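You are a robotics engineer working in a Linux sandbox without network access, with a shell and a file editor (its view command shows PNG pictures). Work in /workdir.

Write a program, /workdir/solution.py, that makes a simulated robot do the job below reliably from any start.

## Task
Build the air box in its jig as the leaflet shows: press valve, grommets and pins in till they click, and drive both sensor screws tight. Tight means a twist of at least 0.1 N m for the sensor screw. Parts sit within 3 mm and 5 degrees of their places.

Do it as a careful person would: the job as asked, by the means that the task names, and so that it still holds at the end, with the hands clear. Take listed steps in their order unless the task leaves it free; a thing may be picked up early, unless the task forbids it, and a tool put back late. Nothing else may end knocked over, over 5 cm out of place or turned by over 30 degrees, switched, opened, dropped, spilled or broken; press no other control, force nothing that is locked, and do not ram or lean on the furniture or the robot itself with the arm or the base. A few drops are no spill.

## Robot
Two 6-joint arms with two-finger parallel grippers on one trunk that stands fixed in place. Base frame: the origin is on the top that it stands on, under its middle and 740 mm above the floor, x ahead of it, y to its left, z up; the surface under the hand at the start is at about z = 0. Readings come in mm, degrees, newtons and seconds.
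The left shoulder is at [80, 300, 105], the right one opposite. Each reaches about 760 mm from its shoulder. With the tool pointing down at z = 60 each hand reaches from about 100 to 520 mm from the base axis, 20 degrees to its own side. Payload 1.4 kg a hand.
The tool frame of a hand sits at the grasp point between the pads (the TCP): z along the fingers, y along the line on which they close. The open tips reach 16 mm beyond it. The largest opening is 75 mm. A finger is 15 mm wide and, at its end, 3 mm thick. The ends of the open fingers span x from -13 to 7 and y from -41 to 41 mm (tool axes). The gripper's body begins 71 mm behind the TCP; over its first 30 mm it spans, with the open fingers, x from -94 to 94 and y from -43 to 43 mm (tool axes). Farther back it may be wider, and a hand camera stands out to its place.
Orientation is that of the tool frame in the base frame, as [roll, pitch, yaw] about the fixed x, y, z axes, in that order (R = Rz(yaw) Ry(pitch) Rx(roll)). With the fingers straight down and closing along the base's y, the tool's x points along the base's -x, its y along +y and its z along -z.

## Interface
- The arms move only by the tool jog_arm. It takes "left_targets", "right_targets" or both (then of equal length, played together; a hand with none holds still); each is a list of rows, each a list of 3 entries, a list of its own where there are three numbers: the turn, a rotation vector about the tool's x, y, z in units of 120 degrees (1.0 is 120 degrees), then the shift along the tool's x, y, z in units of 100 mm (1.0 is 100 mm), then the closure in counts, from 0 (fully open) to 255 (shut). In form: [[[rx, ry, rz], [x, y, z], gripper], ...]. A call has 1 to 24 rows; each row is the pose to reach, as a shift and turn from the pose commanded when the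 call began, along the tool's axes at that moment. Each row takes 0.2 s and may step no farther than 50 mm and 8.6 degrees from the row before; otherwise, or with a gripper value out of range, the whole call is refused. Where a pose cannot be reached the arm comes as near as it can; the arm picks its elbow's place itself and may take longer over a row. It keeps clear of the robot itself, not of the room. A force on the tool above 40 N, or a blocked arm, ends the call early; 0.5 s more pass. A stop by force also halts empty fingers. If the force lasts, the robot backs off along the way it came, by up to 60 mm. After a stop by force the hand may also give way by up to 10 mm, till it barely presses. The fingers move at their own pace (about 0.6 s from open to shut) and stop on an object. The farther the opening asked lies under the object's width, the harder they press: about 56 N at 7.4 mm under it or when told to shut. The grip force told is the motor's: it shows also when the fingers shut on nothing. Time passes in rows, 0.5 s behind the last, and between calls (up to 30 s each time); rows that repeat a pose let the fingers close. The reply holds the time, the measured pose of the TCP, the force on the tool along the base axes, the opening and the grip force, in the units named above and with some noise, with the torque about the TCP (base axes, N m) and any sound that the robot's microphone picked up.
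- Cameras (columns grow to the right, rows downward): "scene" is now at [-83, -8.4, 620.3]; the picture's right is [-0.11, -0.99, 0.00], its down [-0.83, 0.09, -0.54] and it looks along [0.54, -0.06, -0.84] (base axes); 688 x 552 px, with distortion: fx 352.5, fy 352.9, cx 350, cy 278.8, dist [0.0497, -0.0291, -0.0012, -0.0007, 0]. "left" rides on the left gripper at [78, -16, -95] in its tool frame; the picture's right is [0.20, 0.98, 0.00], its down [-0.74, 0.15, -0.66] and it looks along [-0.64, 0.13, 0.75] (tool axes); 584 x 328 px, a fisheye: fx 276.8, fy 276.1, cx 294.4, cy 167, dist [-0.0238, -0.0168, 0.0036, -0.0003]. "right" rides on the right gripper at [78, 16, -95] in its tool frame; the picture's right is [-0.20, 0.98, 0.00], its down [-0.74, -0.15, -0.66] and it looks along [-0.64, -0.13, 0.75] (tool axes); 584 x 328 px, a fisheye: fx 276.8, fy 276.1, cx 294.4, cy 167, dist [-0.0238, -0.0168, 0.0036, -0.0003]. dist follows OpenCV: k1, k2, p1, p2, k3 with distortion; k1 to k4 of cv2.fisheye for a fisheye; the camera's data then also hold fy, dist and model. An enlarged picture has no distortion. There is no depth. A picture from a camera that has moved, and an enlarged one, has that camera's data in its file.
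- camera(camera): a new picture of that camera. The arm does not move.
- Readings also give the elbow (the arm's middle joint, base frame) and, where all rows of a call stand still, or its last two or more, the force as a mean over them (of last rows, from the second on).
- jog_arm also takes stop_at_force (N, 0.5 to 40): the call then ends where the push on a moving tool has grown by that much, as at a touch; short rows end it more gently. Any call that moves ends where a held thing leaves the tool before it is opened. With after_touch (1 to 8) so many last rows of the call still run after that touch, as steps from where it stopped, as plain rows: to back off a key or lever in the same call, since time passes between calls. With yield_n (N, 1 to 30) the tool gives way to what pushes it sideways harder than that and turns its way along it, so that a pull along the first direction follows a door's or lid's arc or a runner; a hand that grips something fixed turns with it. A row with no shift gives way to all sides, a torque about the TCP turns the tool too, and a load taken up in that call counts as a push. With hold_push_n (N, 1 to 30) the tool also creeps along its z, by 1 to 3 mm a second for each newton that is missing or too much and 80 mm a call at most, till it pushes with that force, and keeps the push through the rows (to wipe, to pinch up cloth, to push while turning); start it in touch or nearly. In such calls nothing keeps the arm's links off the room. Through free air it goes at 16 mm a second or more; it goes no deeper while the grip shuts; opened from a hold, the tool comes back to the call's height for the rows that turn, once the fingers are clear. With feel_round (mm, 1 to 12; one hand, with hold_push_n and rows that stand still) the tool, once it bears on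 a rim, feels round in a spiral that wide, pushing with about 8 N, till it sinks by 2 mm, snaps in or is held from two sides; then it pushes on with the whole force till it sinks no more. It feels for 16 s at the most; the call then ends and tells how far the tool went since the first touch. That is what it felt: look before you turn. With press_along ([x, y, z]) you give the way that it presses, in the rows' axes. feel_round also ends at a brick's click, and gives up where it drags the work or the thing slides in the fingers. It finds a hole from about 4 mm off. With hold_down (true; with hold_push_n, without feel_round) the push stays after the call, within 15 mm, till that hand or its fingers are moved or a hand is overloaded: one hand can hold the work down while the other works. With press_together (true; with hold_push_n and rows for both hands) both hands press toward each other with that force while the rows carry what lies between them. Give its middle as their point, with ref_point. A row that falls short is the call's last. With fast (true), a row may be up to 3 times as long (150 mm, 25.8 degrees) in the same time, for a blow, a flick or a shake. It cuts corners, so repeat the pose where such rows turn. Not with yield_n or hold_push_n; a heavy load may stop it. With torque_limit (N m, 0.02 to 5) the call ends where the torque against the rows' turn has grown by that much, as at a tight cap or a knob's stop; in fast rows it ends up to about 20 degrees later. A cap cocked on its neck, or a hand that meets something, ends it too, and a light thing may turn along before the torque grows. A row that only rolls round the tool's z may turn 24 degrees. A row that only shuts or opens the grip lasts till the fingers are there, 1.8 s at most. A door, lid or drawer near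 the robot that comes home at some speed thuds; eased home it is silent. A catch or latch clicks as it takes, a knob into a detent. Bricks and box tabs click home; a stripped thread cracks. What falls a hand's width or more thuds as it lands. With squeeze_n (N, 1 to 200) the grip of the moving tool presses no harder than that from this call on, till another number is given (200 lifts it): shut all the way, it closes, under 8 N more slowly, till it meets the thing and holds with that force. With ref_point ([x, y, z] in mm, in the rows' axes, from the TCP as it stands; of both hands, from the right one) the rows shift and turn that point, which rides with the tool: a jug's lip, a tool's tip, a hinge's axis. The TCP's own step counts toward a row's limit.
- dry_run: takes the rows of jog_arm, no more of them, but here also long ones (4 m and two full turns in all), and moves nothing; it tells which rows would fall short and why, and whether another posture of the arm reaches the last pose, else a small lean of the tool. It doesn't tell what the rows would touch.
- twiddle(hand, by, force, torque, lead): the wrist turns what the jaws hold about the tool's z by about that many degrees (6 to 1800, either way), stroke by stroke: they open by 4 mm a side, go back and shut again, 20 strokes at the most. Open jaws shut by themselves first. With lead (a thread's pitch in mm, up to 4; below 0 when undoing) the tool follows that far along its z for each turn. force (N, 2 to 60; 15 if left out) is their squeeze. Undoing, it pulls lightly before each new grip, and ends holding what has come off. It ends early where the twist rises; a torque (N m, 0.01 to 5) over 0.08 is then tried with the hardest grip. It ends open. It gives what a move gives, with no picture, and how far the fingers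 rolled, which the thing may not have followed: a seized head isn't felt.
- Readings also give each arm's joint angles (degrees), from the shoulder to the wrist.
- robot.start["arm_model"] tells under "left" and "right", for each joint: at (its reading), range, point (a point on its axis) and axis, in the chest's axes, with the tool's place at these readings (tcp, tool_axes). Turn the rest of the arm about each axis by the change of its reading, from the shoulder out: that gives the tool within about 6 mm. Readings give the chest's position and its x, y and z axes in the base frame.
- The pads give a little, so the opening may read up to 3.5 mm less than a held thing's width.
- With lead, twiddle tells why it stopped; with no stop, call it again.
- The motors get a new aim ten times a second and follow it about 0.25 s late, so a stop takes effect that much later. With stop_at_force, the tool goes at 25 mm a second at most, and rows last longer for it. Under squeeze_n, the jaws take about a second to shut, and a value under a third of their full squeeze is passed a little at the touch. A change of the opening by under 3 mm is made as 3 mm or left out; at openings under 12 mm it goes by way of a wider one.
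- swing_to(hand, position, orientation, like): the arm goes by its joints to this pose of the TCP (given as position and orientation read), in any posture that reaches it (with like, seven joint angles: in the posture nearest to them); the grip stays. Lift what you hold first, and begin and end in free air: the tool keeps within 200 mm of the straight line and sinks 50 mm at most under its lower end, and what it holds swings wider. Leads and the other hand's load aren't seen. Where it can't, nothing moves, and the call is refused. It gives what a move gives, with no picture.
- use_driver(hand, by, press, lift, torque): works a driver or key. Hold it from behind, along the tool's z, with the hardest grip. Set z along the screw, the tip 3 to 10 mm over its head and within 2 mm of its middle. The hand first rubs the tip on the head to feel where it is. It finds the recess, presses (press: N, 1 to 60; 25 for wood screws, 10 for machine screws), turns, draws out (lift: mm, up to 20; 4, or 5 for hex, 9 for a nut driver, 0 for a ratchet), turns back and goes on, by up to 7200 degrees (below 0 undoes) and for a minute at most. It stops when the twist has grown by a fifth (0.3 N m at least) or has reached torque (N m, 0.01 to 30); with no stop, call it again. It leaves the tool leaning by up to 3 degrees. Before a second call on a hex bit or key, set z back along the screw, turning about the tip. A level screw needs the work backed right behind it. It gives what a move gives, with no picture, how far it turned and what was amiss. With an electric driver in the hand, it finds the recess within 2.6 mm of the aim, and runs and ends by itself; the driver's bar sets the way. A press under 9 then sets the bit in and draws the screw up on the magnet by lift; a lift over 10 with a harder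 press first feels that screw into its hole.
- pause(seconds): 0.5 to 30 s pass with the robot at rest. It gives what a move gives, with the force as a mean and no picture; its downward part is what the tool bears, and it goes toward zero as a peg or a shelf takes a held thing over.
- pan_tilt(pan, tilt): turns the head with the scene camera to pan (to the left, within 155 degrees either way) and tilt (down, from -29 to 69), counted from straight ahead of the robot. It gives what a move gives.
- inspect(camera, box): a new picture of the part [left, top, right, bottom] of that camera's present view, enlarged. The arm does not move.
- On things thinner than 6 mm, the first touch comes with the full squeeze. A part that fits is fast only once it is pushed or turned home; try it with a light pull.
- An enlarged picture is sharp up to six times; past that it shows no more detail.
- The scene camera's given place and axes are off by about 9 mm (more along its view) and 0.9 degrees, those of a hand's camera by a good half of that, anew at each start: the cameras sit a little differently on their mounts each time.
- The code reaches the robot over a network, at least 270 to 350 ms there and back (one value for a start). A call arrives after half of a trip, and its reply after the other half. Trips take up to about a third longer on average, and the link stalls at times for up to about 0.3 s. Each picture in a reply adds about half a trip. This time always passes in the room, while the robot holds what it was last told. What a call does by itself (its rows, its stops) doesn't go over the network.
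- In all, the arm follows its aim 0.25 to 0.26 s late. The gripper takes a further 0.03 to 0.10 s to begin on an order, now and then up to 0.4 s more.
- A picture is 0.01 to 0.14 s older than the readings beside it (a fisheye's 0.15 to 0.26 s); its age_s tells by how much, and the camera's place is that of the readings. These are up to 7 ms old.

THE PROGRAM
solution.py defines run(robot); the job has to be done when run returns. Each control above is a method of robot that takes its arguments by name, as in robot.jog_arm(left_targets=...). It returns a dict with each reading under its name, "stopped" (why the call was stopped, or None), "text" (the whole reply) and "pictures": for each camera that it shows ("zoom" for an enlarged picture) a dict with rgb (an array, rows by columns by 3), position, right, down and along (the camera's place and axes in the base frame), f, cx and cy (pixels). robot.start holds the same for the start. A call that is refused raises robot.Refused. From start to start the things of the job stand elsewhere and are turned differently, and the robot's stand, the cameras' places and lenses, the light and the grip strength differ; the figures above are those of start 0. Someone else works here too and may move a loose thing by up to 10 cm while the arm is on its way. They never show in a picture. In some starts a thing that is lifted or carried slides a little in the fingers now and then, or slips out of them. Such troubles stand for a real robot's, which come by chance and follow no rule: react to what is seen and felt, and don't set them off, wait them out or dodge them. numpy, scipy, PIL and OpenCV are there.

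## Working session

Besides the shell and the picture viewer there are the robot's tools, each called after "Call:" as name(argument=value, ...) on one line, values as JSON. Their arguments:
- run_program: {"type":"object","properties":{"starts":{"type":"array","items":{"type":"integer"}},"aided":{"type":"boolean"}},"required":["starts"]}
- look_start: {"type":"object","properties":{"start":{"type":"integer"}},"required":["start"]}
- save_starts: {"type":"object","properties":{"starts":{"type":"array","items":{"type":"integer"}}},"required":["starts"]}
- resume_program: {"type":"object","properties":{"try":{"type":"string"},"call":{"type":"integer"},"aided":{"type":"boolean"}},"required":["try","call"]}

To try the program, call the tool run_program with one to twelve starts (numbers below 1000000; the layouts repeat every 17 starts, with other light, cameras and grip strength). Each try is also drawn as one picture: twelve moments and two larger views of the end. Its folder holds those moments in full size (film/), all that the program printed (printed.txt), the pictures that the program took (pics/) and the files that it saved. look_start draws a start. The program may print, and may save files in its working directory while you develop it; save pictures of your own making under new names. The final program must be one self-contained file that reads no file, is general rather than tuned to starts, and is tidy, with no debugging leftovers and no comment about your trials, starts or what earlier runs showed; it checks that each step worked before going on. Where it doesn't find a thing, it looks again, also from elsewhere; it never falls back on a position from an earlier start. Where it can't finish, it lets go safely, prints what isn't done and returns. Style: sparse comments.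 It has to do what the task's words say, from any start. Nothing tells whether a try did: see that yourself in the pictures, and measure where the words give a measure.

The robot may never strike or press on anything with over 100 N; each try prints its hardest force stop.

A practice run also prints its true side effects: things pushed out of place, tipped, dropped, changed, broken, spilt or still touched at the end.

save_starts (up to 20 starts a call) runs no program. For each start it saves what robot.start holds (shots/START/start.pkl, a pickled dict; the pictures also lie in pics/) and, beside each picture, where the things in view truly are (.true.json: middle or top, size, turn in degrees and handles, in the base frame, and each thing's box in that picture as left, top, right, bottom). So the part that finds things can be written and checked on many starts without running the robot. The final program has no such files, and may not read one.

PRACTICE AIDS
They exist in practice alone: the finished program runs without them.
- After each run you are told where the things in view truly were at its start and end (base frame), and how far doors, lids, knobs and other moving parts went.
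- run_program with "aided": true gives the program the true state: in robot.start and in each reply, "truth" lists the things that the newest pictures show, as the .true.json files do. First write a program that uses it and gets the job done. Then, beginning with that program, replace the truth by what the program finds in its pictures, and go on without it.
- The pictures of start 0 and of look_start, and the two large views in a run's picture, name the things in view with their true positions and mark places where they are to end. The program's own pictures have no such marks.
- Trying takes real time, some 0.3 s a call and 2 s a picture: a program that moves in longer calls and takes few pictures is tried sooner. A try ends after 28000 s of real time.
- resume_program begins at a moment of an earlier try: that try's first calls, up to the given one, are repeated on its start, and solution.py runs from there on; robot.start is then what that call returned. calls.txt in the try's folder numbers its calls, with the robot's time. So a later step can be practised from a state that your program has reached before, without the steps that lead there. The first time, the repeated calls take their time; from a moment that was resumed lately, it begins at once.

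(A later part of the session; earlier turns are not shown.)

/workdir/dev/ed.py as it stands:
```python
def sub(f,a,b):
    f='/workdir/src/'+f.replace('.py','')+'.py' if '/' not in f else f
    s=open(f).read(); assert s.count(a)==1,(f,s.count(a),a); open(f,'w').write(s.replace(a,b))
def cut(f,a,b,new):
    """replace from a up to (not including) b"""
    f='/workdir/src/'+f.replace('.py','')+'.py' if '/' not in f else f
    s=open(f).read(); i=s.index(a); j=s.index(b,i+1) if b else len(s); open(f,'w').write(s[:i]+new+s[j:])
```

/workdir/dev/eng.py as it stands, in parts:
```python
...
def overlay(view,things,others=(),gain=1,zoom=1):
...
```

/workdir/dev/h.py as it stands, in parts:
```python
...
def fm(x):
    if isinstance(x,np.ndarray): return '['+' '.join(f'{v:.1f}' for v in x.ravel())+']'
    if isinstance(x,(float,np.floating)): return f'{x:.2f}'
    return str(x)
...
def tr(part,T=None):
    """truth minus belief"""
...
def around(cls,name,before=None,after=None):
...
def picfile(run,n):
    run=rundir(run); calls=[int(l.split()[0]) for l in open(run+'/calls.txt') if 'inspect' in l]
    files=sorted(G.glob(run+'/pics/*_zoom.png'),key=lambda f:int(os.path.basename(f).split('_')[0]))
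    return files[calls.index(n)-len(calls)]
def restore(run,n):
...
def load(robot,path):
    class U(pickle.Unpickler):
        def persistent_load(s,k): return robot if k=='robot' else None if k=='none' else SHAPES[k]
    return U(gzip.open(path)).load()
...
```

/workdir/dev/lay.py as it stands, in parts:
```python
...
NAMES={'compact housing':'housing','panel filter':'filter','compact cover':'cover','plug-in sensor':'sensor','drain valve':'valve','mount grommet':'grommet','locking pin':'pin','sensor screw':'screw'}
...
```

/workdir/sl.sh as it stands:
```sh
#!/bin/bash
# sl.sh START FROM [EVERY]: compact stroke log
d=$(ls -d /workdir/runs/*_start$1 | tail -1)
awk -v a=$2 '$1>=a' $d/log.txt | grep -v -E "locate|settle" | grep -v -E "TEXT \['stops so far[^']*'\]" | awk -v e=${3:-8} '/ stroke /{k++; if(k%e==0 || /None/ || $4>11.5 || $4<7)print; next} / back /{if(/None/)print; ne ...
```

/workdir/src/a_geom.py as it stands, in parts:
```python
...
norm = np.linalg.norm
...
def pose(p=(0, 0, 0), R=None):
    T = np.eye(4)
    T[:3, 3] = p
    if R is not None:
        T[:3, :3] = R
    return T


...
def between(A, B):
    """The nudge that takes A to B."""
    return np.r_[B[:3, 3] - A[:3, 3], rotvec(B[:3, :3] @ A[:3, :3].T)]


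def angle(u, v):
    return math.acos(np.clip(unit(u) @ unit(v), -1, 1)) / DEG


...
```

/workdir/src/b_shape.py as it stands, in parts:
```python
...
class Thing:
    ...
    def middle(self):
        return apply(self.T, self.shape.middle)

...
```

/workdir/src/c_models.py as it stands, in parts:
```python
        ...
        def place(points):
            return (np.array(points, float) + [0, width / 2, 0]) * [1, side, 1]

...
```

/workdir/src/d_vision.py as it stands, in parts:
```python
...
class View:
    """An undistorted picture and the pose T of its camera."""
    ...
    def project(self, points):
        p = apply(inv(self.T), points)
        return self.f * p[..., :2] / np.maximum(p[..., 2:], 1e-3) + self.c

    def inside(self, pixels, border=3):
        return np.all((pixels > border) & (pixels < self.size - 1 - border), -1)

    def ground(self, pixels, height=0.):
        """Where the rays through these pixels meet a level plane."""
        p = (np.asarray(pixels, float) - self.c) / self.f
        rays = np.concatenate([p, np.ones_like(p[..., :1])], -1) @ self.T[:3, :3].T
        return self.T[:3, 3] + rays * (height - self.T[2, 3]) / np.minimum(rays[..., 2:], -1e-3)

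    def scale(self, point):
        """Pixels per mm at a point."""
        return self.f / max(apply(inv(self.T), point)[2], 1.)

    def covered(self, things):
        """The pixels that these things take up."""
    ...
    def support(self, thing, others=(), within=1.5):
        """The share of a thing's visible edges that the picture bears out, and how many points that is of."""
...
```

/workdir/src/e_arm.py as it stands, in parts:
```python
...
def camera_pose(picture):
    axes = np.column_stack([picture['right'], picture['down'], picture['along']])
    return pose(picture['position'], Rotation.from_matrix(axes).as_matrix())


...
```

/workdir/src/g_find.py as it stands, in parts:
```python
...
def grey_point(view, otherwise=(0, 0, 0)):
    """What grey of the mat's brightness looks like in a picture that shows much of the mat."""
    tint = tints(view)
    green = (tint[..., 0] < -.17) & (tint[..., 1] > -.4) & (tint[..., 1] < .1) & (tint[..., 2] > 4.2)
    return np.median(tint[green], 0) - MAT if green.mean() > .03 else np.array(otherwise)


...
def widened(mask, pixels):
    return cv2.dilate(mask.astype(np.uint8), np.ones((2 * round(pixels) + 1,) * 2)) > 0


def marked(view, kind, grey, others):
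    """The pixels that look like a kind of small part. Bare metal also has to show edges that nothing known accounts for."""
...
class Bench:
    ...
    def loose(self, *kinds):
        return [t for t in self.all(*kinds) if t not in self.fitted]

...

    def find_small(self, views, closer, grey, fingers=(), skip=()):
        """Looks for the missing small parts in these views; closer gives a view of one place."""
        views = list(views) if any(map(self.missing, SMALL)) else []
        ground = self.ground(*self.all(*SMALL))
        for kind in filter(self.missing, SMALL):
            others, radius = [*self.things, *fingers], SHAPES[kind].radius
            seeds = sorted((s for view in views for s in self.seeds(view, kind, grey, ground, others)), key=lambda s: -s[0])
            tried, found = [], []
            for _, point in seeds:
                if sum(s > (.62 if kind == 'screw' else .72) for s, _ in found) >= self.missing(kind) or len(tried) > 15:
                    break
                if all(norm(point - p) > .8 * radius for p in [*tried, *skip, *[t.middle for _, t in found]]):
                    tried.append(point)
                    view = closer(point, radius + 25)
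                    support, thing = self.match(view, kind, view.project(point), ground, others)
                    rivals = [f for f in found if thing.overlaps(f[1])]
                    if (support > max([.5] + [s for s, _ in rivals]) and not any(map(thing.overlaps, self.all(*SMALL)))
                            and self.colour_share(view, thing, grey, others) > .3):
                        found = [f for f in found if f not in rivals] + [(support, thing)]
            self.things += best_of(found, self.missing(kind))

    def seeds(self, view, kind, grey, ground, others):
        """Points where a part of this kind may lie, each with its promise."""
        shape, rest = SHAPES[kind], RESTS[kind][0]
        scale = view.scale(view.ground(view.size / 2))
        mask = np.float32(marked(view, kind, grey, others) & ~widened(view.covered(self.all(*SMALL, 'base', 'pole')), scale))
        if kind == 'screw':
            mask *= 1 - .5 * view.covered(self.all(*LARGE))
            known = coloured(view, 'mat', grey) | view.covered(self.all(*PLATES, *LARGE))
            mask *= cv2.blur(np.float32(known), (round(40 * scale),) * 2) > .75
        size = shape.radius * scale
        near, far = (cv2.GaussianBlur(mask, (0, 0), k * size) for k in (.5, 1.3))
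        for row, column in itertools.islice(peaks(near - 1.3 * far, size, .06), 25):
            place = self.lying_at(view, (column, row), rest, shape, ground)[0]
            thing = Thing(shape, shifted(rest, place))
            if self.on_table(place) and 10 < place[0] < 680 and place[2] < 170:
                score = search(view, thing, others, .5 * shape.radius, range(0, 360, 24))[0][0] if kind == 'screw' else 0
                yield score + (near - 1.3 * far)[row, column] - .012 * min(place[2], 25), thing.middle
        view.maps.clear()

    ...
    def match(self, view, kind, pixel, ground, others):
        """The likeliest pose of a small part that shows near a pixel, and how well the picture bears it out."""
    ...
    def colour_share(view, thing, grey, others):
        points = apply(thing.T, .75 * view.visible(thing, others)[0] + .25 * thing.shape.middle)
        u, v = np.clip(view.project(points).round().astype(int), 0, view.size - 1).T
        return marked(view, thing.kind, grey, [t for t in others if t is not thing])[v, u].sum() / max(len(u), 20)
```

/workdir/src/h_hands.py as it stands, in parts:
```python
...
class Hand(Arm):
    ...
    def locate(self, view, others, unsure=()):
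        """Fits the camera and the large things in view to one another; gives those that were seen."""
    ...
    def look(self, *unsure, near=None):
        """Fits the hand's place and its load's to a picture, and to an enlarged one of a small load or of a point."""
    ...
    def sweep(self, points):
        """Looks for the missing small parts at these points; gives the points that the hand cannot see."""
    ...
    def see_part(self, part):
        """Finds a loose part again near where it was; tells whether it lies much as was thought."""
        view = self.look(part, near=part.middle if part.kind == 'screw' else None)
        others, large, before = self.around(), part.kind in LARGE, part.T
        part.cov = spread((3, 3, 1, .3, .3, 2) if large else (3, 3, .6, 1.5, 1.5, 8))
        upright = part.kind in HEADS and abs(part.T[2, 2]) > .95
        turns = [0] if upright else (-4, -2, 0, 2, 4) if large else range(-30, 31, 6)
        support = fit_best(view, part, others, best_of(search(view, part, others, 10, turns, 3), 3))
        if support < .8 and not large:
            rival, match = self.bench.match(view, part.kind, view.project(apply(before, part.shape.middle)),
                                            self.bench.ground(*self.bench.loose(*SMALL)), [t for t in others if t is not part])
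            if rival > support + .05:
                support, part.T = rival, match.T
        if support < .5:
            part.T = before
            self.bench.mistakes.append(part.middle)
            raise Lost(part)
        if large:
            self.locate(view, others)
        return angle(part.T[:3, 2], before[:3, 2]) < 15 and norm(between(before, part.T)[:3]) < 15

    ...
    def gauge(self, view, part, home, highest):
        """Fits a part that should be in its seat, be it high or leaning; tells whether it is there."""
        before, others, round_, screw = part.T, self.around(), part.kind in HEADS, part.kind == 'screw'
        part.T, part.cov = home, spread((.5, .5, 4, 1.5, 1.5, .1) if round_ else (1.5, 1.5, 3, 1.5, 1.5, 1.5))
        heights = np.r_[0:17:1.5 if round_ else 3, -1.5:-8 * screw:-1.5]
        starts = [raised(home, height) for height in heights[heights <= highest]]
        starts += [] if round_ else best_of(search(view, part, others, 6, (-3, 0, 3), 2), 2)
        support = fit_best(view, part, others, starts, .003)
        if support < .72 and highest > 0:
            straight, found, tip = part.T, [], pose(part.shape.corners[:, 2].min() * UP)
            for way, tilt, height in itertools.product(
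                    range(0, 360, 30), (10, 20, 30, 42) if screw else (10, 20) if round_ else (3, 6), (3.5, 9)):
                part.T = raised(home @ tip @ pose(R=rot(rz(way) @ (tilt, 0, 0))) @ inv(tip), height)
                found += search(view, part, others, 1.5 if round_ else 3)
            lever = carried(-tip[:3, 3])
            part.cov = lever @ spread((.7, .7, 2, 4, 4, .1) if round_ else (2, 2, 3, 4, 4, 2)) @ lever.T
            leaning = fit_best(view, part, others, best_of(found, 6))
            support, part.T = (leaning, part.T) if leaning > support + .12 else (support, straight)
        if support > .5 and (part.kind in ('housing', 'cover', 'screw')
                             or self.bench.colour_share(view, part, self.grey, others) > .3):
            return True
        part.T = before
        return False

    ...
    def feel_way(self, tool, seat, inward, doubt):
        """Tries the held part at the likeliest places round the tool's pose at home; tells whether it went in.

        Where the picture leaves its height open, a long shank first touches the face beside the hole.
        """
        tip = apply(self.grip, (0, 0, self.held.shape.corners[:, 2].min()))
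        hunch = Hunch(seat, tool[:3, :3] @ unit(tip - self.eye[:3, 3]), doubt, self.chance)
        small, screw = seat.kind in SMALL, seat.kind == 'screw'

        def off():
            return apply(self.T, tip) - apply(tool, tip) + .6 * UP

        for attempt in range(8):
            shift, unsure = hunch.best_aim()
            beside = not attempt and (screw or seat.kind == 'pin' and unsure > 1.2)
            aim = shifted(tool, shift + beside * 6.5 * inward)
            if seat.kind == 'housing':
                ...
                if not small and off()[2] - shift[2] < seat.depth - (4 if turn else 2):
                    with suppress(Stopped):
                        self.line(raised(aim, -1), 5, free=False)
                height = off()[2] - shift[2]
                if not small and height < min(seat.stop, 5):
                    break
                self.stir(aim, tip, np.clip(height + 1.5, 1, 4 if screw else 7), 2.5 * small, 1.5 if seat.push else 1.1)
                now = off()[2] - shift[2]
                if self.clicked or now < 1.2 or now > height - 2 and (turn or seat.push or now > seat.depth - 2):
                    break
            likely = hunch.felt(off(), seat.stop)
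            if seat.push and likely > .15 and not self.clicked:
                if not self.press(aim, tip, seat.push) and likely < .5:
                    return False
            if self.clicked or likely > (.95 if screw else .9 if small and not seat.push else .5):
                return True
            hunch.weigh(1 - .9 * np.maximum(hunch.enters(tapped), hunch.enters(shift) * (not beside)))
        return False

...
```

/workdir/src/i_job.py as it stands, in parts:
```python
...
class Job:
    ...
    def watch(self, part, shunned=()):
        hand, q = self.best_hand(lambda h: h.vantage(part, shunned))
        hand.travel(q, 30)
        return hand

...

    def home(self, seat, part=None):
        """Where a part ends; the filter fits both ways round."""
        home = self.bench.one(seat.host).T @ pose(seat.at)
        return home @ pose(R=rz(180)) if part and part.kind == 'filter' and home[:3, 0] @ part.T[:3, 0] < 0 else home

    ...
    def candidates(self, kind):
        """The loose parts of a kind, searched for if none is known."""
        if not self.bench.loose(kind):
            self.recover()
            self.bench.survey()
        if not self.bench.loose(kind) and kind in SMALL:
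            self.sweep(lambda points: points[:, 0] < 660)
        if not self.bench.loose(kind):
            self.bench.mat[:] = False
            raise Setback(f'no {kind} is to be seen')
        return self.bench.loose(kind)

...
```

```bash
cd /workdir/dev; cat > _e.py <<'EOF'
from ed import *
sub('h_hands','''            if self.clicked or likely > (.95 if screw else .9 if small and not seat.push else .5):
                return True
''','''            top = max(top, off()[2])
            if self.clicked or likely > (.9 if seat.kind == 'sensor' else .5) and (not screw or top - off()[2] > seat.depth - .8):
                return True
''')
sub('h_hands','''        small, screw = seat.kind in SMALL, seat.kind == 'screw'
''','''        small, screw, top = seat.kind in SMALL, seat.kind == 'screw', -math.inf
''')
sub('h_hands','''if self.clicked or now < 1.2 or now''','''if self.clicked or now < min(1.2, seat.stop / 2) or now''')
EOF
python _e.py; grep -h "gauge screw True" ../runs/03[3-7]*/log.txt | awk '{gsub(/[\[\]]/," "); if (($8*$8+$9*$9)>64) print}' | cut -c1-140 | head; grep -l "gauge screw True" ../runs/03[3-7]*/log.txt | wc -l; cat > _t.py <<'EOF'
from h import *
import sys
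ims=[]
for a in sys.argv[1:]:
    s,n=a.split(':'); h,v=restore(s,int(n)); b=h.bench
    c=b.one('cover'); homes=[c.T@pose(x.at) for x in SEATS if x.kind=='screw']
    home=min(homes,key=lambda T:norm(v.project(T[:3,3])-v.size/2))
    part=min(b.all('screw'),key=lambda t:norm(t.middle-home[:3,3]))
    h.locate(v,h.around(),(part,)); r=h.gauge(v,part,home,17); o=h.around()
    print(a,r,fm(between(home,part.T)),'sup',round(v.support(part,o)[0],2),'col',round(b.colour_share(v,part,h.grey,o),2),tr(part))
    ims.append(cv2.resize(overlay(v,[part],o,1.),(400,400)))
cv2.imwrite('/workdir/pics/m.png',np.vstack([np.hstack(ims[:4]),np.hstack(ims[4:8])])[...,::-1])
EOF
python _t.py 038_start183:753 038_start183:1299 038_start186:771 038_start186:956 038_start186:715 038_start173:596 038_start175:739 038_start181:852
```

```text
 298     gauge screw True  0.3 2.6 8.5 -12.8 -15.9 -0.4  sup 0.60 TRUE-est  -4.9 -2.1 -11.3  tilt 23/20
 654     gauge screw True  -3.6 1.9 3.1 -16.3 -11.5 0.6  sup 0.86 TRUE-est  1.7 2.0 -3.9  tilt 20/20
 698     gauge screw True  -4.5 1.4 3.6 -15.6 -14.5 0.2  sup 0.60 TRUE-est  3.2 0.1 -4.4  tilt 22/21
 702     gauge screw True  -6.0 -1.3 1.8 0.1 -29.6 -0.1  sup 0.73 TRUE-est  2.4 2.8 -8.6  tilt 0/30
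 348     gauge screw True  -2.0 3.9 2.4 -15.2 -10.6 -0.2  sup 0.67 TRUE-est  0.5 -1.3 -2.8  tilt 0/19
10
038_start183:753 False [-0.4 0.5 1.8 0.1 -0.7 7.7] sup 0.19 col 0.12 TRUE-est [-1.0 -10.8 -1.7] tilt 118/1
038_start183:1299 True [7.8 -0.3 -0.3 -0.4 41.1 -0.0] sup 0.57 col 0.03 TRUE-est [-5.6 -10.2 -0.9] tilt 118/41
038_start186:771 True [11.0 -1.0 -0.4 0.2 43.1 0.1] sup 0.53 col 0.07 TRUE-est [-7.7 49.3 -0.9] tilt 0/43
038_start186:956 True [8.8 -0.9 -1.2 0.1 45.7 -0.0] sup 0.76 col 0.04 TRUE-est [-5.9 49.1 0.1] tilt 0/46
038_start186:715 True [-0.1 0.1 -0.4 -0.4 -0.3 0.0] sup 0.94 col 0.67 TRUE-est [-1.1 0.2 0.5] tilt 0/0
038_start173:596 True [-0.1 0.1 -0.3 -0.1 0.2 0.0] sup 0.7 col 0.96 TRUE-est [-0.8 0.0 -0.1] tilt 0/0
038_start175:739 True [-0.1 0.1 -0.2 0.0 -0.2 -0.0] sup 0.75 col 0.88 TRUE-est [-1.0 -0.6 -0.3] tilt 0/0
038_start181:852 True [-0.1 0.1 -0.5 -0.5 -0.2 0.0] sup 0.96 col 0.96 TRUE-est [-0.6 -0.2 0.3] tilt 0/1
```

View /workdir/pics/m.png

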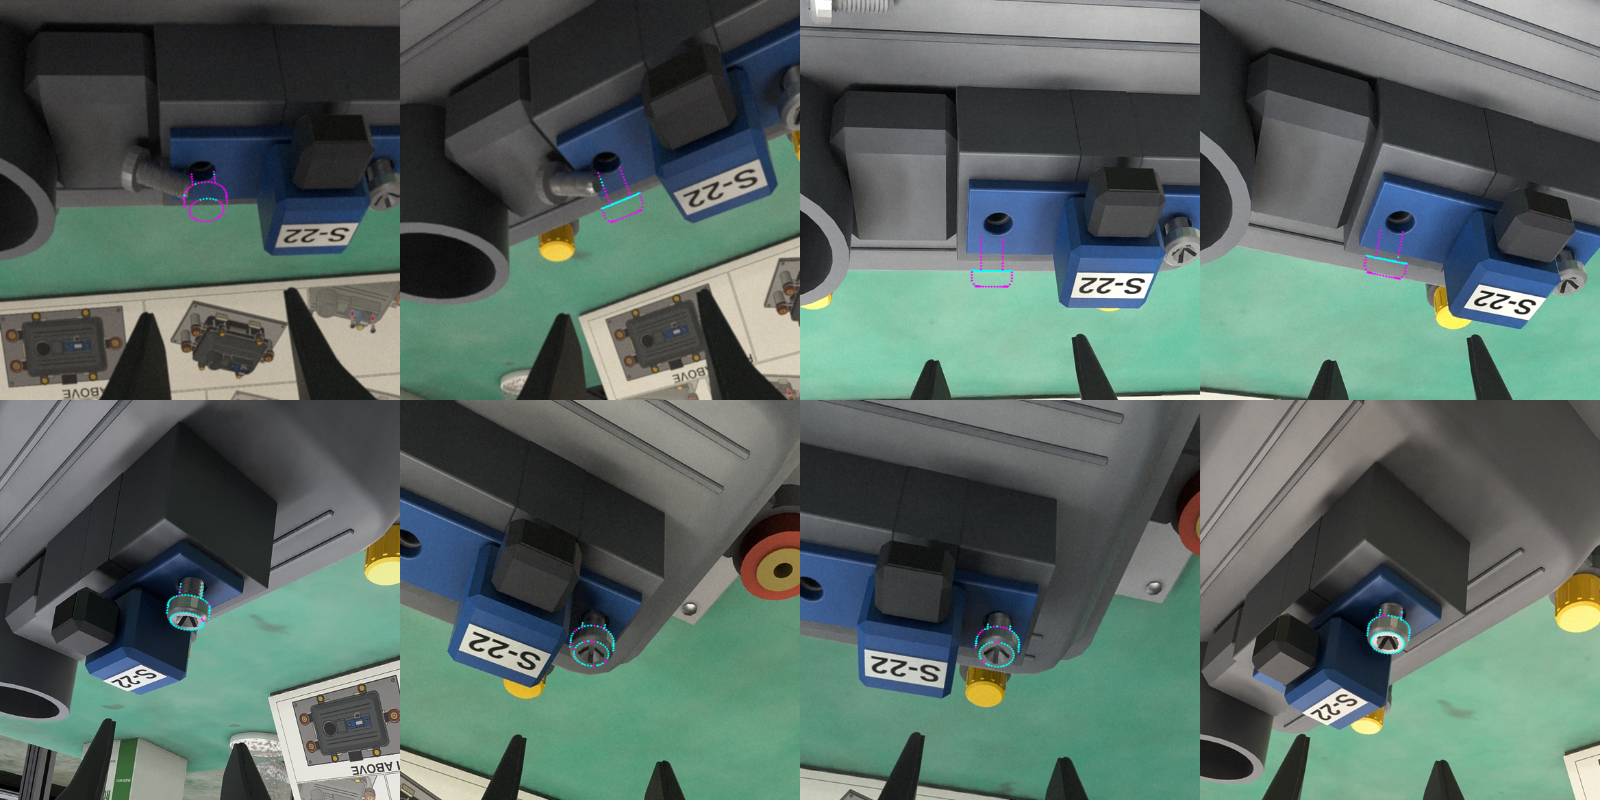

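```bash
cd /workdir/dev; cat > _e.py <<'EOF'
from ed import *
sub('h_hands','''        if support > .5 and (part.kind in ('housing', 'cover', 'screw')
                             or self''','''        if support > .5 and (part.kind in ('housing', 'cover') or screw and part.T[2, 2] > .99
                             or self''')
EOF
python _e.py; cat > _t.py <<'EOF'
from h import *
import sys
ims=[]
for a in sys.argv[1:]:
    s,n=a.split(':'); h,v=restore(s,int(n)); b=h.bench
    for t in b.loose('screw'): b.things.remove(t)
    b.table=np.ones_like(b.mat)
    h.locate(v,h.around()); o=h.around(); g=b.ground(*b.all(*SMALL))
    true=[t for t in R_[0].truth if NAMES.get(t['name'])=='screw']; print(a,[(t['centre'],t['tilt']) for t in true])
    seeds=sorted(b.seeds(v,'screw',h.grey,g,o),key=lambda s:-s[0])
    for sc,p in seeds[:6]:
        sup,t=b.match(v,'screw',v.project(p),g,o); print('  seed',round(sc,2),p.round(),'->',round(sup,2),t.middle.round(),round(angle(t.T[:3,2],UP)),round(b.colour_share(v,t,h.grey,o),2))
    im=v.rgb.copy(); m=marked(v,'screw',h.grey,o); im[m]=im[m]*.5+(127,0,0); ims.append(im)
cv2.imwrite('/workdir/pics/m.png',np.hstack(ims)[...,::-1])
EOF
python _t.py 038_start183:752 038_start186:770 038_start186:774
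```

```text
038_start183:752 [([334.0, -104.0, 145.0], 118), ([333.0, -45.0, 145.0], 0)]
  seed 0.72 [355. 100.   5.] -> 0.13 [349.  92.   9.] 180 0.3
  seed 0.55 [ 471. -272.    5.] -> 0.34 [ 462. -264.    9.] 180 0.58
  seed 0.35 [ 334. -196.   90.] -> 0.14 [ 336. -198.   90.] 78 0.48
  seed 0.34 [346.  96.  22.] -> 0.32 [346.  95.  22.] 78 0.2
  seed 0.28 [ 369. -136.  118.] -> 0.39 [ 375. -135.  118.] 78 0.53
  seed 0.23 [ 359. -134.  118.] -> 0.09 [ 366. -131.  118.] 78 0.35
038_start186:770 [([297.0, -228.0, 118.0], 77), ([337.0, -147.0, 145.0], 0)]
  seed 0.54 [305. -12.   5.] -> 0.28 [308. -12.   5.] 78 0.0
  seed 0.49 [ 333. -334.   17.] -> 0.41 [ 330. -332.   17.] 78 0.5
  seed 0.49 [322.  10.  22.] -> 0.41 [323.  14.  22.] 78 0.29
  seed 0.45 [346. -12.   5.] -> 0.43 [342. -11.  22.] 78 0.22
  seed 0.43 [ 500. -185.    5.] -> 0.29 [ 498. -183.    5.] 78 0.6
  seed 0.42 [ 499. -159.    5.] -> 0.44 [ 499. -147.    5.] 78 0.54
038_start186:774 [([297.0, -228.0, 118.0], 77), ([337.0, -147.0, 145.0], 0)]
  seed 0.68 [ 245. -133.    5.] -> 0.24 [ 250. -128.    5.] 78 0.0
  seed 0.58 [265. -71.  16.] -> 0.29 [270. -69.  21.] 180 0.46
  seed 0.56 [244. -12.   5.] -> 0.38 [249. -10.   4.] 78 0.1
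  seed 0.54 [249. -12.   5.] -> 0.37 [250. -10.   5.] 78 0.11
  seed 0.51 [ 265. -112.   16.] -> 0.24 [ 265. -109.   16.] 78 0.79
  seed 0.5 [282. -12.   5.] -> 0.34 [287. -11.   5.] 78 0.21
```

View /workdir/pics/m.png

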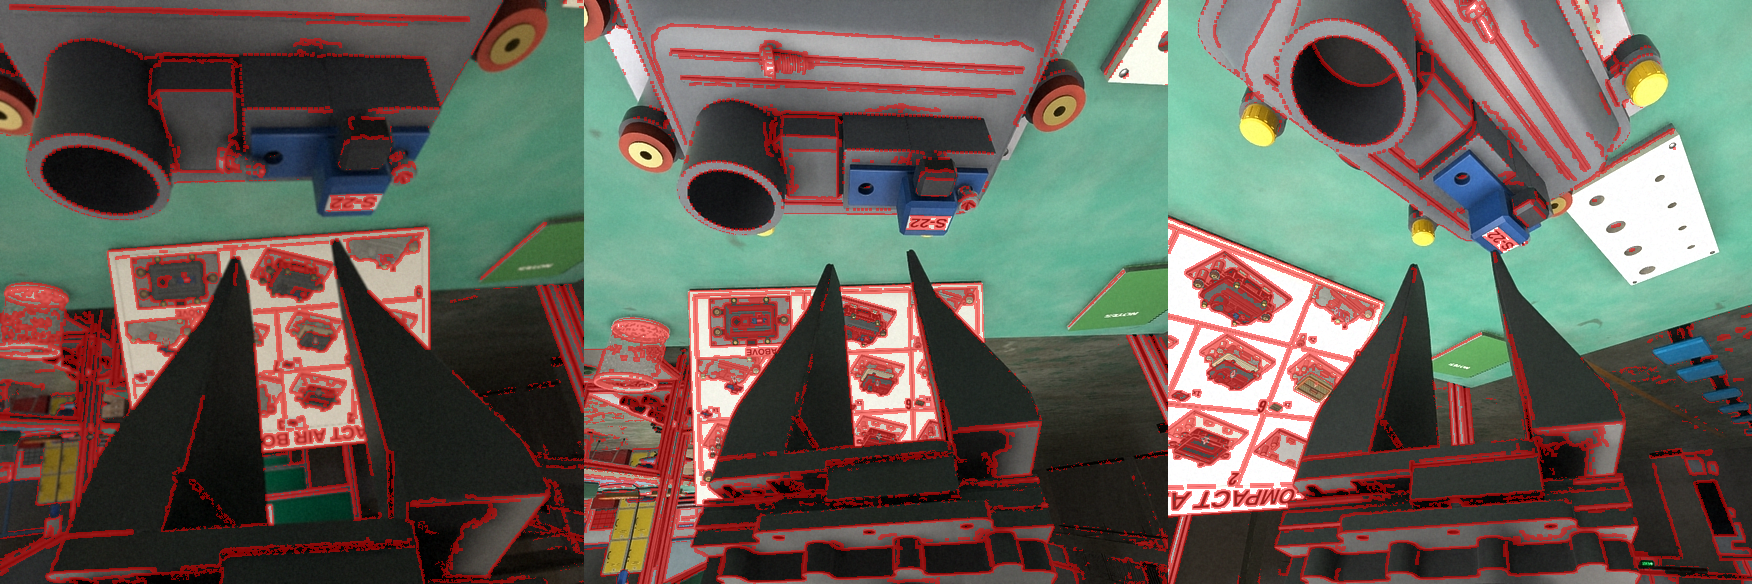

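```bash
cd /workdir/dev; cat > _t.py <<'EOF'
from h import *
import json
class R: start=pickle.load(open('/workdir/shots/0/start.pkl','rb'))
ims=[]
for run,lo,hi,P in (('038_start186',786,816,(297,-228,118)),('038_start183',757,786,(334,-104,145))):
    job,n=load(R,f'/workdir/runs/{run}/cp/14.pkl'); b=job.bench
    for t in b.loose('screw'): b.things.remove(t)
    g=b.ground(*b.all(*SMALL)); grey=None
    for l in open(f'/workdir/runs/{run}/calls.txt'):
        n=int(l.split()[0])
        if lo<=n<=hi and 'inspect' in l:
            f=picfile(run,n); j=json.load(open(f[:-4]+'.json')); j['rgb']=cv2.imread(f)[...,::-1].copy()
            if j['rgb'].shape[1]!=688: continue
            v=View(j,camera_pose(j)@b.head.mount)
            if grey is None: grey=grey_point(v)
            if v.f>600 and v.inside(v.project(np.array([P],float)),20)[0]:
                seeds=sorted([s for s in b.seeds(v,'screw',grey,g,b.things) if s[1][2]>60],key=lambda s:-s[0]); print(run,n,round(v.f))
                for sc,p in seeds[:4]:
                    sup,t=b.match(v,'screw',v.project(p),g,b.things); print('  seed',round(sc,2),p.round(),'->',round(sup,2),t.middle.round(),round(angle(t.T[:3,2],UP)),round(b.colour_share(v,t,grey,b.things),2))
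                ims.append(v.rgb)
cv2.imwrite('/workdir/pics/m.png',np.hstack(ims[:3])[...,::-1])
EOF
python _t.py
```

```text
038_start186 792 1044
  seed 0.16 [ 271. -299.   86.] -> 0.29 [ 268. -301.   86.] 78 0.36
  seed 0.15 [ 272. -127.   90.] -> 0.34 [ 269. -127.   90.] 78 0.72
038_start186 808 2081
  seed 0.14 [ 286. -312.   72.] -> 0.2 [ 286. -317.   72.] 78 0.01
  seed 0.1 [ 270. -247.   90.] -> 0.27 [ 267. -246.   90.] 78 0.41
  seed 0.06 [ 374. -228.  118.] -> 0.05 [ 373. -232.  118.] 78 1.0
  seed 0.04 [ 315. -260.  158.] -> 0.07 [ 319. -266.  158.] 78 0.29
038_start186 809 2079
  seed 0.17 [ 271. -299.   86.] -> -0.11 [ 316. -335.   17.] 78 0.0
  seed 0.08 [ 270. -247.   90.] -> 0.27 [ 267. -246.   90.] 78 0.39
  seed 0.02 [ 271. -238.   90.] -> 0.24 [ 269. -246.   90.] 78 0.7
  seed -0.01 [ 290. -228.  117.] -> 0.32 [ 297. -229.  117.] 78 1.0
038_start186 815 2081
  seed 0.12 [ 286. -312.   72.] -> 0.18 [ 286. -318.   72.] 78 0.0
  seed 0.09 [ 270. -247.   90.] -> 0.25 [ 267. -246.   90.] 78 0.42
  seed 0.03 [ 271. -238.   90.] -> 0.15 [ 267. -242.   90.] 78 0.43
  seed -0.03 [ 290. -231.  117.] -> 0.12 [ 296. -231.  117.] 78 1.0
038_start183 764 907
  seed 0.27 [ 286. -211.   72.] -> 0.23 [ 284. -213.   72.] 78 0.25
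  seed 0.21 [ 320. -197.   90.] -> 0.16 [ 322. -193.   90.] 78 0.32
038_start183 773 1872
  seed 0.26 [ 287. -211.   72.] -> 0.18 [ 286. -204.   72.] 78 0.39
  seed 0.18 [ 370. -134.  118.] -> 0.15 [ 368. -136.  118.] 78 0.86
  seed 0.13 [ 340. -111.  135.] -> 0.37 [ 337. -104.  144.] 77 0.85
  seed 0.11 [ 326. -197.   90.] -> 0.21 [ 325. -192.   86.] 78 0.21
038_start183 785 1868
  seed 0.26 [ 286. -211.   72.] -> 0.28 [ 286. -204.   71.] 78 0.53
  seed 0.23 [316. -72. 144.] -> 0.19 [317. -77. 144.] 78 0.24
  seed 0.17 [ 343. -111.  135.] -> 0.3 [ 345. -106.  135.] 78 0.96
  seed 0.17 [ 369. -134.  118.] -> 0.13 [ 375. -138.  118.] 78 0.31
```

```bash
cd /workdir/dev; cat > _e.py <<'EOF'
from ed import *
sub('g_find','''    def find_small(self, views, closer, grey, fingers=(), skip=()):
        """Looks for the missing small parts in these views; closer gives a view of one place."""''','''    def find_small(self, views, closer, grey, fingers=(), skip=(), on=None):
        """Looks for the missing small parts in these views, or only on one thing; closer gives a view of one place."""''')
sub('g_find','''self.seeds(view, kind, grey, ground, others)), key''','''self.seeds(view, kind, grey, ground, others, on)), key''')
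sub('g_find','''    def seeds(self, view, kind, grey, ground, others):''','''    def seeds(self, view, kind, grey, ground, others, on):''')
sub('g_find','''        scale = view.scale(view.ground(view.size / 2))
        mask = np.float32(marked(view, kind, grey, others) & ~widened(view.covered(self.all(*SMALL, 'base', 'pole')), scale))
        if kind == 'screw':
''','''        scale = view.scale(on.middle if on else view.ground(view.size / 2))
        mask = np.float32(marked(view, kind, grey, others) & ~widened(view.covered(self.all(*SMALL, 'base', 'pole')), scale))
        if on:
            mask *= view.covered([on])
        elif kind == 'screw':
''')
sub('i_job','''        if not self.bench.loose(kind) and kind in SMALL:
            self.sweep(lambda points: points[:, 0] < 660)
''','''        if not self.bench.loose(kind) and kind in SMALL:
            if any(seat.kind == kind and seat not in self.seated for seat in self.tried):
                self.search_box(kind)
            self.sweep(lambda points: points[:, 0] < 660)
''')
sub('i_job','''    def home(self, seat, part=None):''','''    def search_box(self, kind):
        """Looks from close by for a part that has fallen into or onto the box."""
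        top, shunned = [t for t in self.bench.fitted if t.kind in LARGE][-1], []
        while len(shunned) < 3 and not self.bench.loose(kind):
            hand = self.watch(top, shunned)
            view = hand.look()
            self.bench.find_small([view], hand.picture, hand.grey, hand.around()[-1:], on=top)
            shunned.append(view.T[:3, 3])

    def home(self, seat, part=None):''')
EOF
python _e.py; cat > _t.py <<'EOF'
from h import *
import sys
for a in sys.argv[1:]:
    s,n=a.split(':'); h,v=restore(s,int(n)); b=h.bench
    for t in b.loose('screw'): b.things.remove(t)
    b.table=np.ones_like(b.mat)
    h.locate(v,h.around()); o=h.around(); g=b.ground(*b.all(*SMALL))
    true=[t for t in R_[0].truth if NAMES.get(t['name'])=='screw']; print(a,[(t['centre'],t['tilt']) for t in true])
    seeds=sorted(b.seeds(v,'screw',h.grey,g,o,b.one('cover')),key=lambda s:-s[0])
    for sc,p in seeds[:4]:
        sup,t=b.match(v,'screw',v.project(p),g,o); print('  seed',round(sc,2),p.round(),'->',round(sup,2),t.middle.round(),round(angle(t.T[:3,2],UP)),round(b.colour_share(v,t,h.grey,o),2))
EOF
python _t.py 038_start183:752 038_start183:753 038_start186:770 038_start186:774 038_start186:821
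```

```text
038_start183:752 [([334.0, -104.0, 145.0], 118), ([333.0, -45.0, 145.0], 0)]
  seed 0.26 [ 345. -110.  135.] -> 0.06 [ 365. -110.  118.] 78 0.86
  seed 0.12 [ 366. -135.  118.] -> 0.38 [ 375. -135.  118.] 78 0.52
  seed 0.08 [ 323. -133.  118.] -> -0.06 [ 322. -132.  122.] 180 0.23
  seed 0.07 [ 301. -162.  118.] -> 0.04 [ 296. -162.  118.] 78 0.11
038_start183:753 [([334.0, -104.0, 145.0], 118), ([333.0, -45.0, 145.0], 0)]
  seed 0.24 [ 343. -110.  135.] -> 0.02 [ 346. -106.  135.] 78 0.77
  seed 0.1 [ 368. -135.  118.] -> 0.36 [ 375. -135.  118.] 78 0.62
  seed 0.09 [ 430. -163.    5.] -> -0.09 [ 430. -163.    5.] 78 0.0
  seed 0.09 [435.  37.   5.] -> -0.01 [435.  37.   5.] 78 0.0
038_start186:770 [([297.0, -228.0, 118.0], 77), ([337.0, -147.0, 145.0], 0)]
  seed 0.31 [ 297. -231.  118.] -> 0.33 [ 296. -228.  118.] 78 0.72
  seed 0.25 [ 297. -223.  118.] -> 0.31 [ 296. -228.  118.] 78 0.74
  seed 0.2 [ 371. -213.  118.] -> 0.15 [ 367. -209.  118.] 78 0.94
  seed 0.2 [ 369. -232.  118.] -> 0.26 [ 377. -236.  118.] 78 0.16
038_start186:774 [([297.0, -228.0, 118.0], 77), ([337.0, -147.0, 145.0], 0)]
  seed 0.54 [262. -96.  16.] -> 0.26 [266. -96.  16.] 78 0.0
  seed 0.31 [ 296. -235.  118.] -> 0.5 [ 297. -229.  118.] 78 0.77
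  seed 0.2 [ 298. -223.  118.] -> 0.5 [ 297. -229.  118.] 78 0.76
  seed 0.18 [ 271. -143.   90.] -> 0.3 [ 267. -143.   90.] 78 0.34
038_start186:821 [([297.0, -228.0, 118.0], 77), ([337.0, -147.0, 145.0], 0)]
  seed 0.28 [ 269. -148.   90.] -> 0.45 [ 265. -144.   90.] 77 0.08
  seed 0.27 [ 296. -233.  118.] -> 0.4 [ 296. -228.  118.] 78 0.74
  seed 0.19 [ 296. -226.  118.] -> 0.35 [ 296. -228.  118.] 78 0.79
  seed 0.15 [ 371. -210.  118.] -> 0.14 [ 370. -204.  118.] 78 0.71
```

```bash
cd /workdir/dev; cat > _e.py <<'EOF'
from ed import *
sub('g_find','''                    rivals = [f for f in found''','''                    support += .15 * bool(on)
                    rivals = [f for f in found''')
sub('h_hands','''            if rival > support + .05:''','''            if rival > support + .05 and norm(match.middle - part.middle) < 60:''')
EOF
python _e.py; cat eng.py; head -12 lay.py; sed -n 1,30p ../src/a_geom.py; cd ..; ./sl.sh 172 686 12 | cut -c1-150 | head -70
```

```text
import os,glob
for _f in sorted(glob.glob(''+os.environ.get('SRC','/workdir/src')+'/*.py')): exec(compile(open(_f).read(),_f,'exec'))
np.set_printoptions(precision=2,suppress=True,linewidth=200)
def overlay(view,things,others=(),gain=1,zoom=1):
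    im=(255*(view.rgb/255.)**(1/gain)).astype('u1')
    im=cv2.resize(im,None,fx=zoom,fy=zoom,interpolation=cv2.INTER_CUBIC)
    for t in things:
        p,u=view.visible(t,list(things)+list(others),3000)
        if len(p)==0: continue
        px,n=view.normals(apply(t.T,p),u@t.T[:3,:3].T); o,s=view.nearest_edges(px,n,1.5)
        for (x,y),a,b in zip((px+.5)*zoom-.5,o,s):
            cv2.circle(im,(int(x*16),int(y*16)),8*zoom+6,(0,255,255) if abs(a)<1.2 and b>.1 else (255,0,255),-1,cv2.LINE_AA,4)
    return im
import sys; sys.path[:0]=['/workdir/dev','/workdir']
from eng import *
import json,pickle
NAMES={'compact housing':'housing','panel filter':'filter','compact cover':'cover','plug-in sensor':'sensor','drain valve':'valve','mount grommet':'grommet','locking pin':'pin','sensor screw':'screw'}
SHIFT={0:(0,0),1:(0,0),2:(0,-100),3:(0,400),4:(0,-200),5:(0,300),6:(0,300),7:(0,0),8:(0,150),9:(-50,-50),10:(0,0),11:(-50,-50),12:(0,-100),13:(0,0),14:(0,0),15:(0,0),16:(0,-100)}
def truth(s):
    T=[]
    for c in ('scene','left','right'):
        for t in json.load(open(f'/workdir/shots/{s}/pics/000_{c}.true.json'))['things']:
            if not any(t['name']==u['name'] and t.get('centre')==u.get('centre') for u in T): T.append(t)
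    return T
def from_truth(t):
"""Builds the compact air box in its jig with two arms. Lengths are in mm, angles in degrees."""
import itertools
import math
import re
from collections import namedtuple
from contextlib import suppress
from functools import partial

import cv2
import numpy as np
from scipy.spatial import ConvexHull, distance
from scipy.spatial.transform import Rotation
from scipy.special import expit

# ---------------------------------------------------------------- geometry

DEG = math.pi / 180
UP = np.array([0., 0., 1.])
norm = np.linalg.norm


def rot(vector):
    return cv2.Rodrigues(np.asarray(vector, float) * DEG)[0]


def rotvec(R):
    return Rotation.from_matrix(R[:3, :3]).as_rotvec() / DEG


def rx(a):
 689 gauge screw True [-0.2 0.2 -0.4 0.3 -0.3 -0.0] sup 0.91 TRUE-est [-1.2 -0.2 0.3] tilt 0/0
 689 turn_screw right h 5.67 turn 800 window 56 push 5 tilt 0 lean -3
 721 stroke w 9.50 M 0.08 err [1.7 1.8 -0.4] tip [-51.1 -1.6 2.1] F [-3.8 -1.7 -1.1] (143, -42) True
 729 turn_screw -> False
 733 gauge screw True [-0.3 0.2 -2.6 0.3 -0.6 -0.0] sup 0.91 TRUE-est [-1.6 -0.1 0.6] tilt 0/1
 733 turn_screw right h 3.48 turn 953.12 window 52 push 5 tilt 2 lean 2
 759 stroke w 9.50 M 0.07 err [0.7 2.1 0.8] tip [-51.3 -0.7 1.6] F [-5.2 -2.9 1.0] (141, 50) True
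 781 turn_screw -> False
 785 gauge screw True [-0.2 0.1 -5.3 0.3 -0.7 -0.0] sup 0.93 TRUE-est [-1.6 -0.1 0.4] tilt 0/1
 785 turn_screw right h 0.78 turn 779.22 window 48 push 5 tilt 2 lean -2
 796 stroke w 9.20 M 0.03 err [0.9 1.2 0.0] tip [-50.9 -0.5 2.0] F [-4.4 -2.9 0.4] (140, 157) True
 820 stroke w 9.00 M 0.29 err [1.2 0.2 0.6] tip [-48.4 -0.7 1.5] F [-4.8 -3.6 1.3] (139, -127) True
 830 turn_screw -> False
 834 gauge screw True [-0.2 0.2 -6.2 0.2 -0.7 0.0] sup 0.95 TRUE-est [-0.1 1.0 0.1] tilt 0/1
 834 turn_screw right h 0 turn 500 window 44 push 5 tilt 0 lean -3
 846 stroke w 0.00 M 0.06 err [-0.2 -1.3 2.4] tip [-48.2 -0.6 2.9] F [-7.1 -3.0 -2.3] (139, -130) True
 858 stroke w 8.80 M 0.21 err [0.5 0.1 0.5] tip [-49.0 0.4 0.6] F [-5.0 -2.3 0.0] (139, -134) True
 866 turn_screw -> False
 870 gauge screw True [-0.2 0.2 -6.2 0.4 -0.7 0.0] sup 0.93 TRUE-est [0.3 0.9 0.3] tilt 0/1
 870 turn_screw right h 0 turn 500 window 44 push 5 tilt 0 lean -3
 888 turn_screw -> True
 892 gauge screw True [-0.1 0.1 -6.2 0.1 -0.7 -0.0] sup 0.93 TRUE-est [-0.3 1.0 0.4] tilt 0/1
 892 STEP 16 tighten a screw robot 2042s real 4266s cpu 215s mem 328
 896 gauge screw True [-0.2 0.0 -0.1 -0.1 -0.8 -0.0] sup 0.97 TRUE-est [-0.6 1.1 0.5] tilt 0/1
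 896 turn_screw right h 5.95 turn 800 window 68 push 5 tilt 0 lean 0
 914 stroke w 9.50 M 0.05 err [-1.5 0.3 -0.0] tip [-12.9 0.1 3.3] F [2.5 0.2 7.4] (144, -96) True
 930 turn_screw -> False
 934 gauge screw True [-0.1 0.1 -2.7 -0.3 -0.5 0.0] sup 0.86 TRUE-est [0.3 0.9 0.8] tilt 0/1
 934 turn_screw right h 3.41 turn 929.35 window 68 push 5 tilt 0 lean 0
 951 stroke w 9.00 M 0.04 err [0.2 1.6 2.1] tip [-2.8 -1.4 2.9] F [4.3 0.4 4.3] (142, 180) True
 971 turn_screw -> False
 975 gauge screw True [-0.0 0.0 -5.3 -0.3 -0.5 -0.0] sup 0.86 TRUE-est [-0.8 -0.2 0.3] tilt 0/1
 975 turn_screw right h 0.82 turn 794.77 window 68 push 5 tilt 0 lean 0
 984 stroke w 0.00 M 0.07 err [2.5 1.5 2.7] tip [-2.3 1.2 4.3] F [4.4 -0.7 3.0] (140, -42) True
 988 stroke w 9.00 M 0.09 err [-1.2 0.9 2.3] tip [-1.8 -2.5 2.4] F [3.4 0.5 4.0] (140, -168) True
1000 stroke w 0.00 M -0.01 err [2.5 1.5 3.3] tip [-2.6 1.2 3.2] F [5.8 -0.4 3.5] (139, -103) True
1004 TEXT ['stopped in row 13 (right hand): the held thing left the tool; the commanded pose is now the measured one'] stopped in row 13 (right hand):
1004 stroke w 0.00 M -0.06 err [-0.5 -6.5 0.8] tip [-5.0 -0.5 0.1] F [-1.1 0.2 -0.6] (139, -118) None
1009 turn_screw -> False
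1013 gauge screw True [-0.0 0.0 -6.4 -0.2 -0.5 0.0] sup 0.80 TRUE-est [-1.8 2.7 0.5] tilt 0/1
1013 turn_screw right h 0 turn 500 window 68 push 5 tilt 0 lean 0
1022 stroke w 0.00 M 0.07 err [1.5 0.0 1.5] tip [-2.4 -0.3 3.2] F [5.1 -0.6 3.8] (139, -144) True
1024 stroke w 0.00 M 0.09 err [3.5 2.2 3.3] tip [-4.4 1.6 3.4] F [5.5 -0.1 3.8] (139, -144) True
1026 stroke w 0.00 M 0.07 err [3.1 2.3 3.9] tip [-3.7 1.4 3.2] F [5.4 0.6 4.5] (139, -144) True
1028 turn_screw -> False
1032 gauge screw True [-0.1 -0.0 -6.4 -0.2 -0.6 0.0] sup 0.79 TRUE-est [-2.8 2.5 0.6] tilt 0/1
1032 turn_screw right h 0 turn 500 window 68 push 5 tilt 0 lean 0
1042 stroke w 0.00 M 0.07 err [1.7 0.7 1.4] tip [-3.5 -0.9 3.1] F [3.6 -0.3 2.0] (139, -144) True
1044 stroke w 0.00 M 0.03 err [2.9 1.4 2.9] tip [-4.3 1.3 2.9] F [3.1 -0.2 2.6] (139, -144) True
1046 TEXT ['stopped in row 15 (right hand): the held thing left the tool; the commanded pose is now the measured one'] stopped in row 15 (right hand):
1046 stroke w 0.00 M -0.05 err [-1.6 -8.5 -0.1] tip [-4.5 -0.9 -0.9] F [0.5 -0.4 1.2] (139, -144) None
1049 turn_screw -> False
1053 gauge screw True [-0.1 -0.0 -6.4 -0.2 -0.6 0.0] sup 0.81 TRUE-est [-0.8 3.3 0.6] tilt 0/1
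1053 turn_screw right h 0 turn 500 window 68 push 5 tilt 0 lean 0
1063 stroke w 0.00 M 0.07 err [2.8 1.3 1.7] tip [-14.5 3.6 3.3] F [5.0 -0.1 3.2] (139, -144) True
1065 stroke w 0.00 M 0.07 err [3.6 1.1 3.4] tip [-4.2 2.2 3.3] F [3.9 -0.1 2.9] (139, -144) True
1067 stroke w 0.00 M 0.06 err [3.0 1.5 3.8] tip [-3.9 1.8 3.1] F [4.6 0.6 4.3] (139, -144) True
1069 turn_screw -> False
1073 gauge screw True [-0.1 0.0 -6.4 -0.3 -0.6 -0.0] sup 0.78 TRUE-est [-2.8 3.1 0.6] tilt 0/1
1073 turn_screw right h 0 turn 500 window 68 push 5 tilt 0 lean 0
1082 stroke w 0.00 M 0.10 err [4.3 1.4 1.6] tip [-4.3 1.9 3.2] F [4.0 -0.1 3.0] (139, -144) True
1084 stroke w 0.00 M 0.06 err [4.0 1.9 2.9] tip [-5.0 1.4 2.9] F [4.4 -0.5 4.1] (139, -144) True
1086 TEXT ['stopped in row 15 (right hand): the held thing left the tool; the commanded pose is now the measured one'] stopped in row 15 (right hand):
1086 stroke w 0.00 M -0.01 err [-0.7 -9.0 0.4] tip [-3.8 -0.9 -0.4] F [0.3 -0.5 1.1] (139, -144) None
1089 turn_screw -> False
1093 gauge screw True [-0.1 -0.0 -6.4 -0.2 -0.6 0.0] sup 0.75 TRUE-est [-0.8 2.9 0.5] tilt 0/1
1093 turn_screw right h 0 turn 500 window 68 push 5 tilt 0 lean 0
1103 stroke w 0.00 M 0.05 err [4.1 0.1 1.3] tip [-2.8 2.6 3.0] F [5.1 0.1 3.5] (139, -144) True
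1105 stroke w 0.00 M 0.03 err [4.2 1.3 3.0] tip [-4.4 2.1 3.1] F [4.8 0.3 3.3] (139, -144) True
1107 stroke w 0.00 M 0.07 err [3.7 0.7 3.7] tip [-3.8 1.6 3.1] F [3.9 -0.8 4.7] (139, -144) True
```

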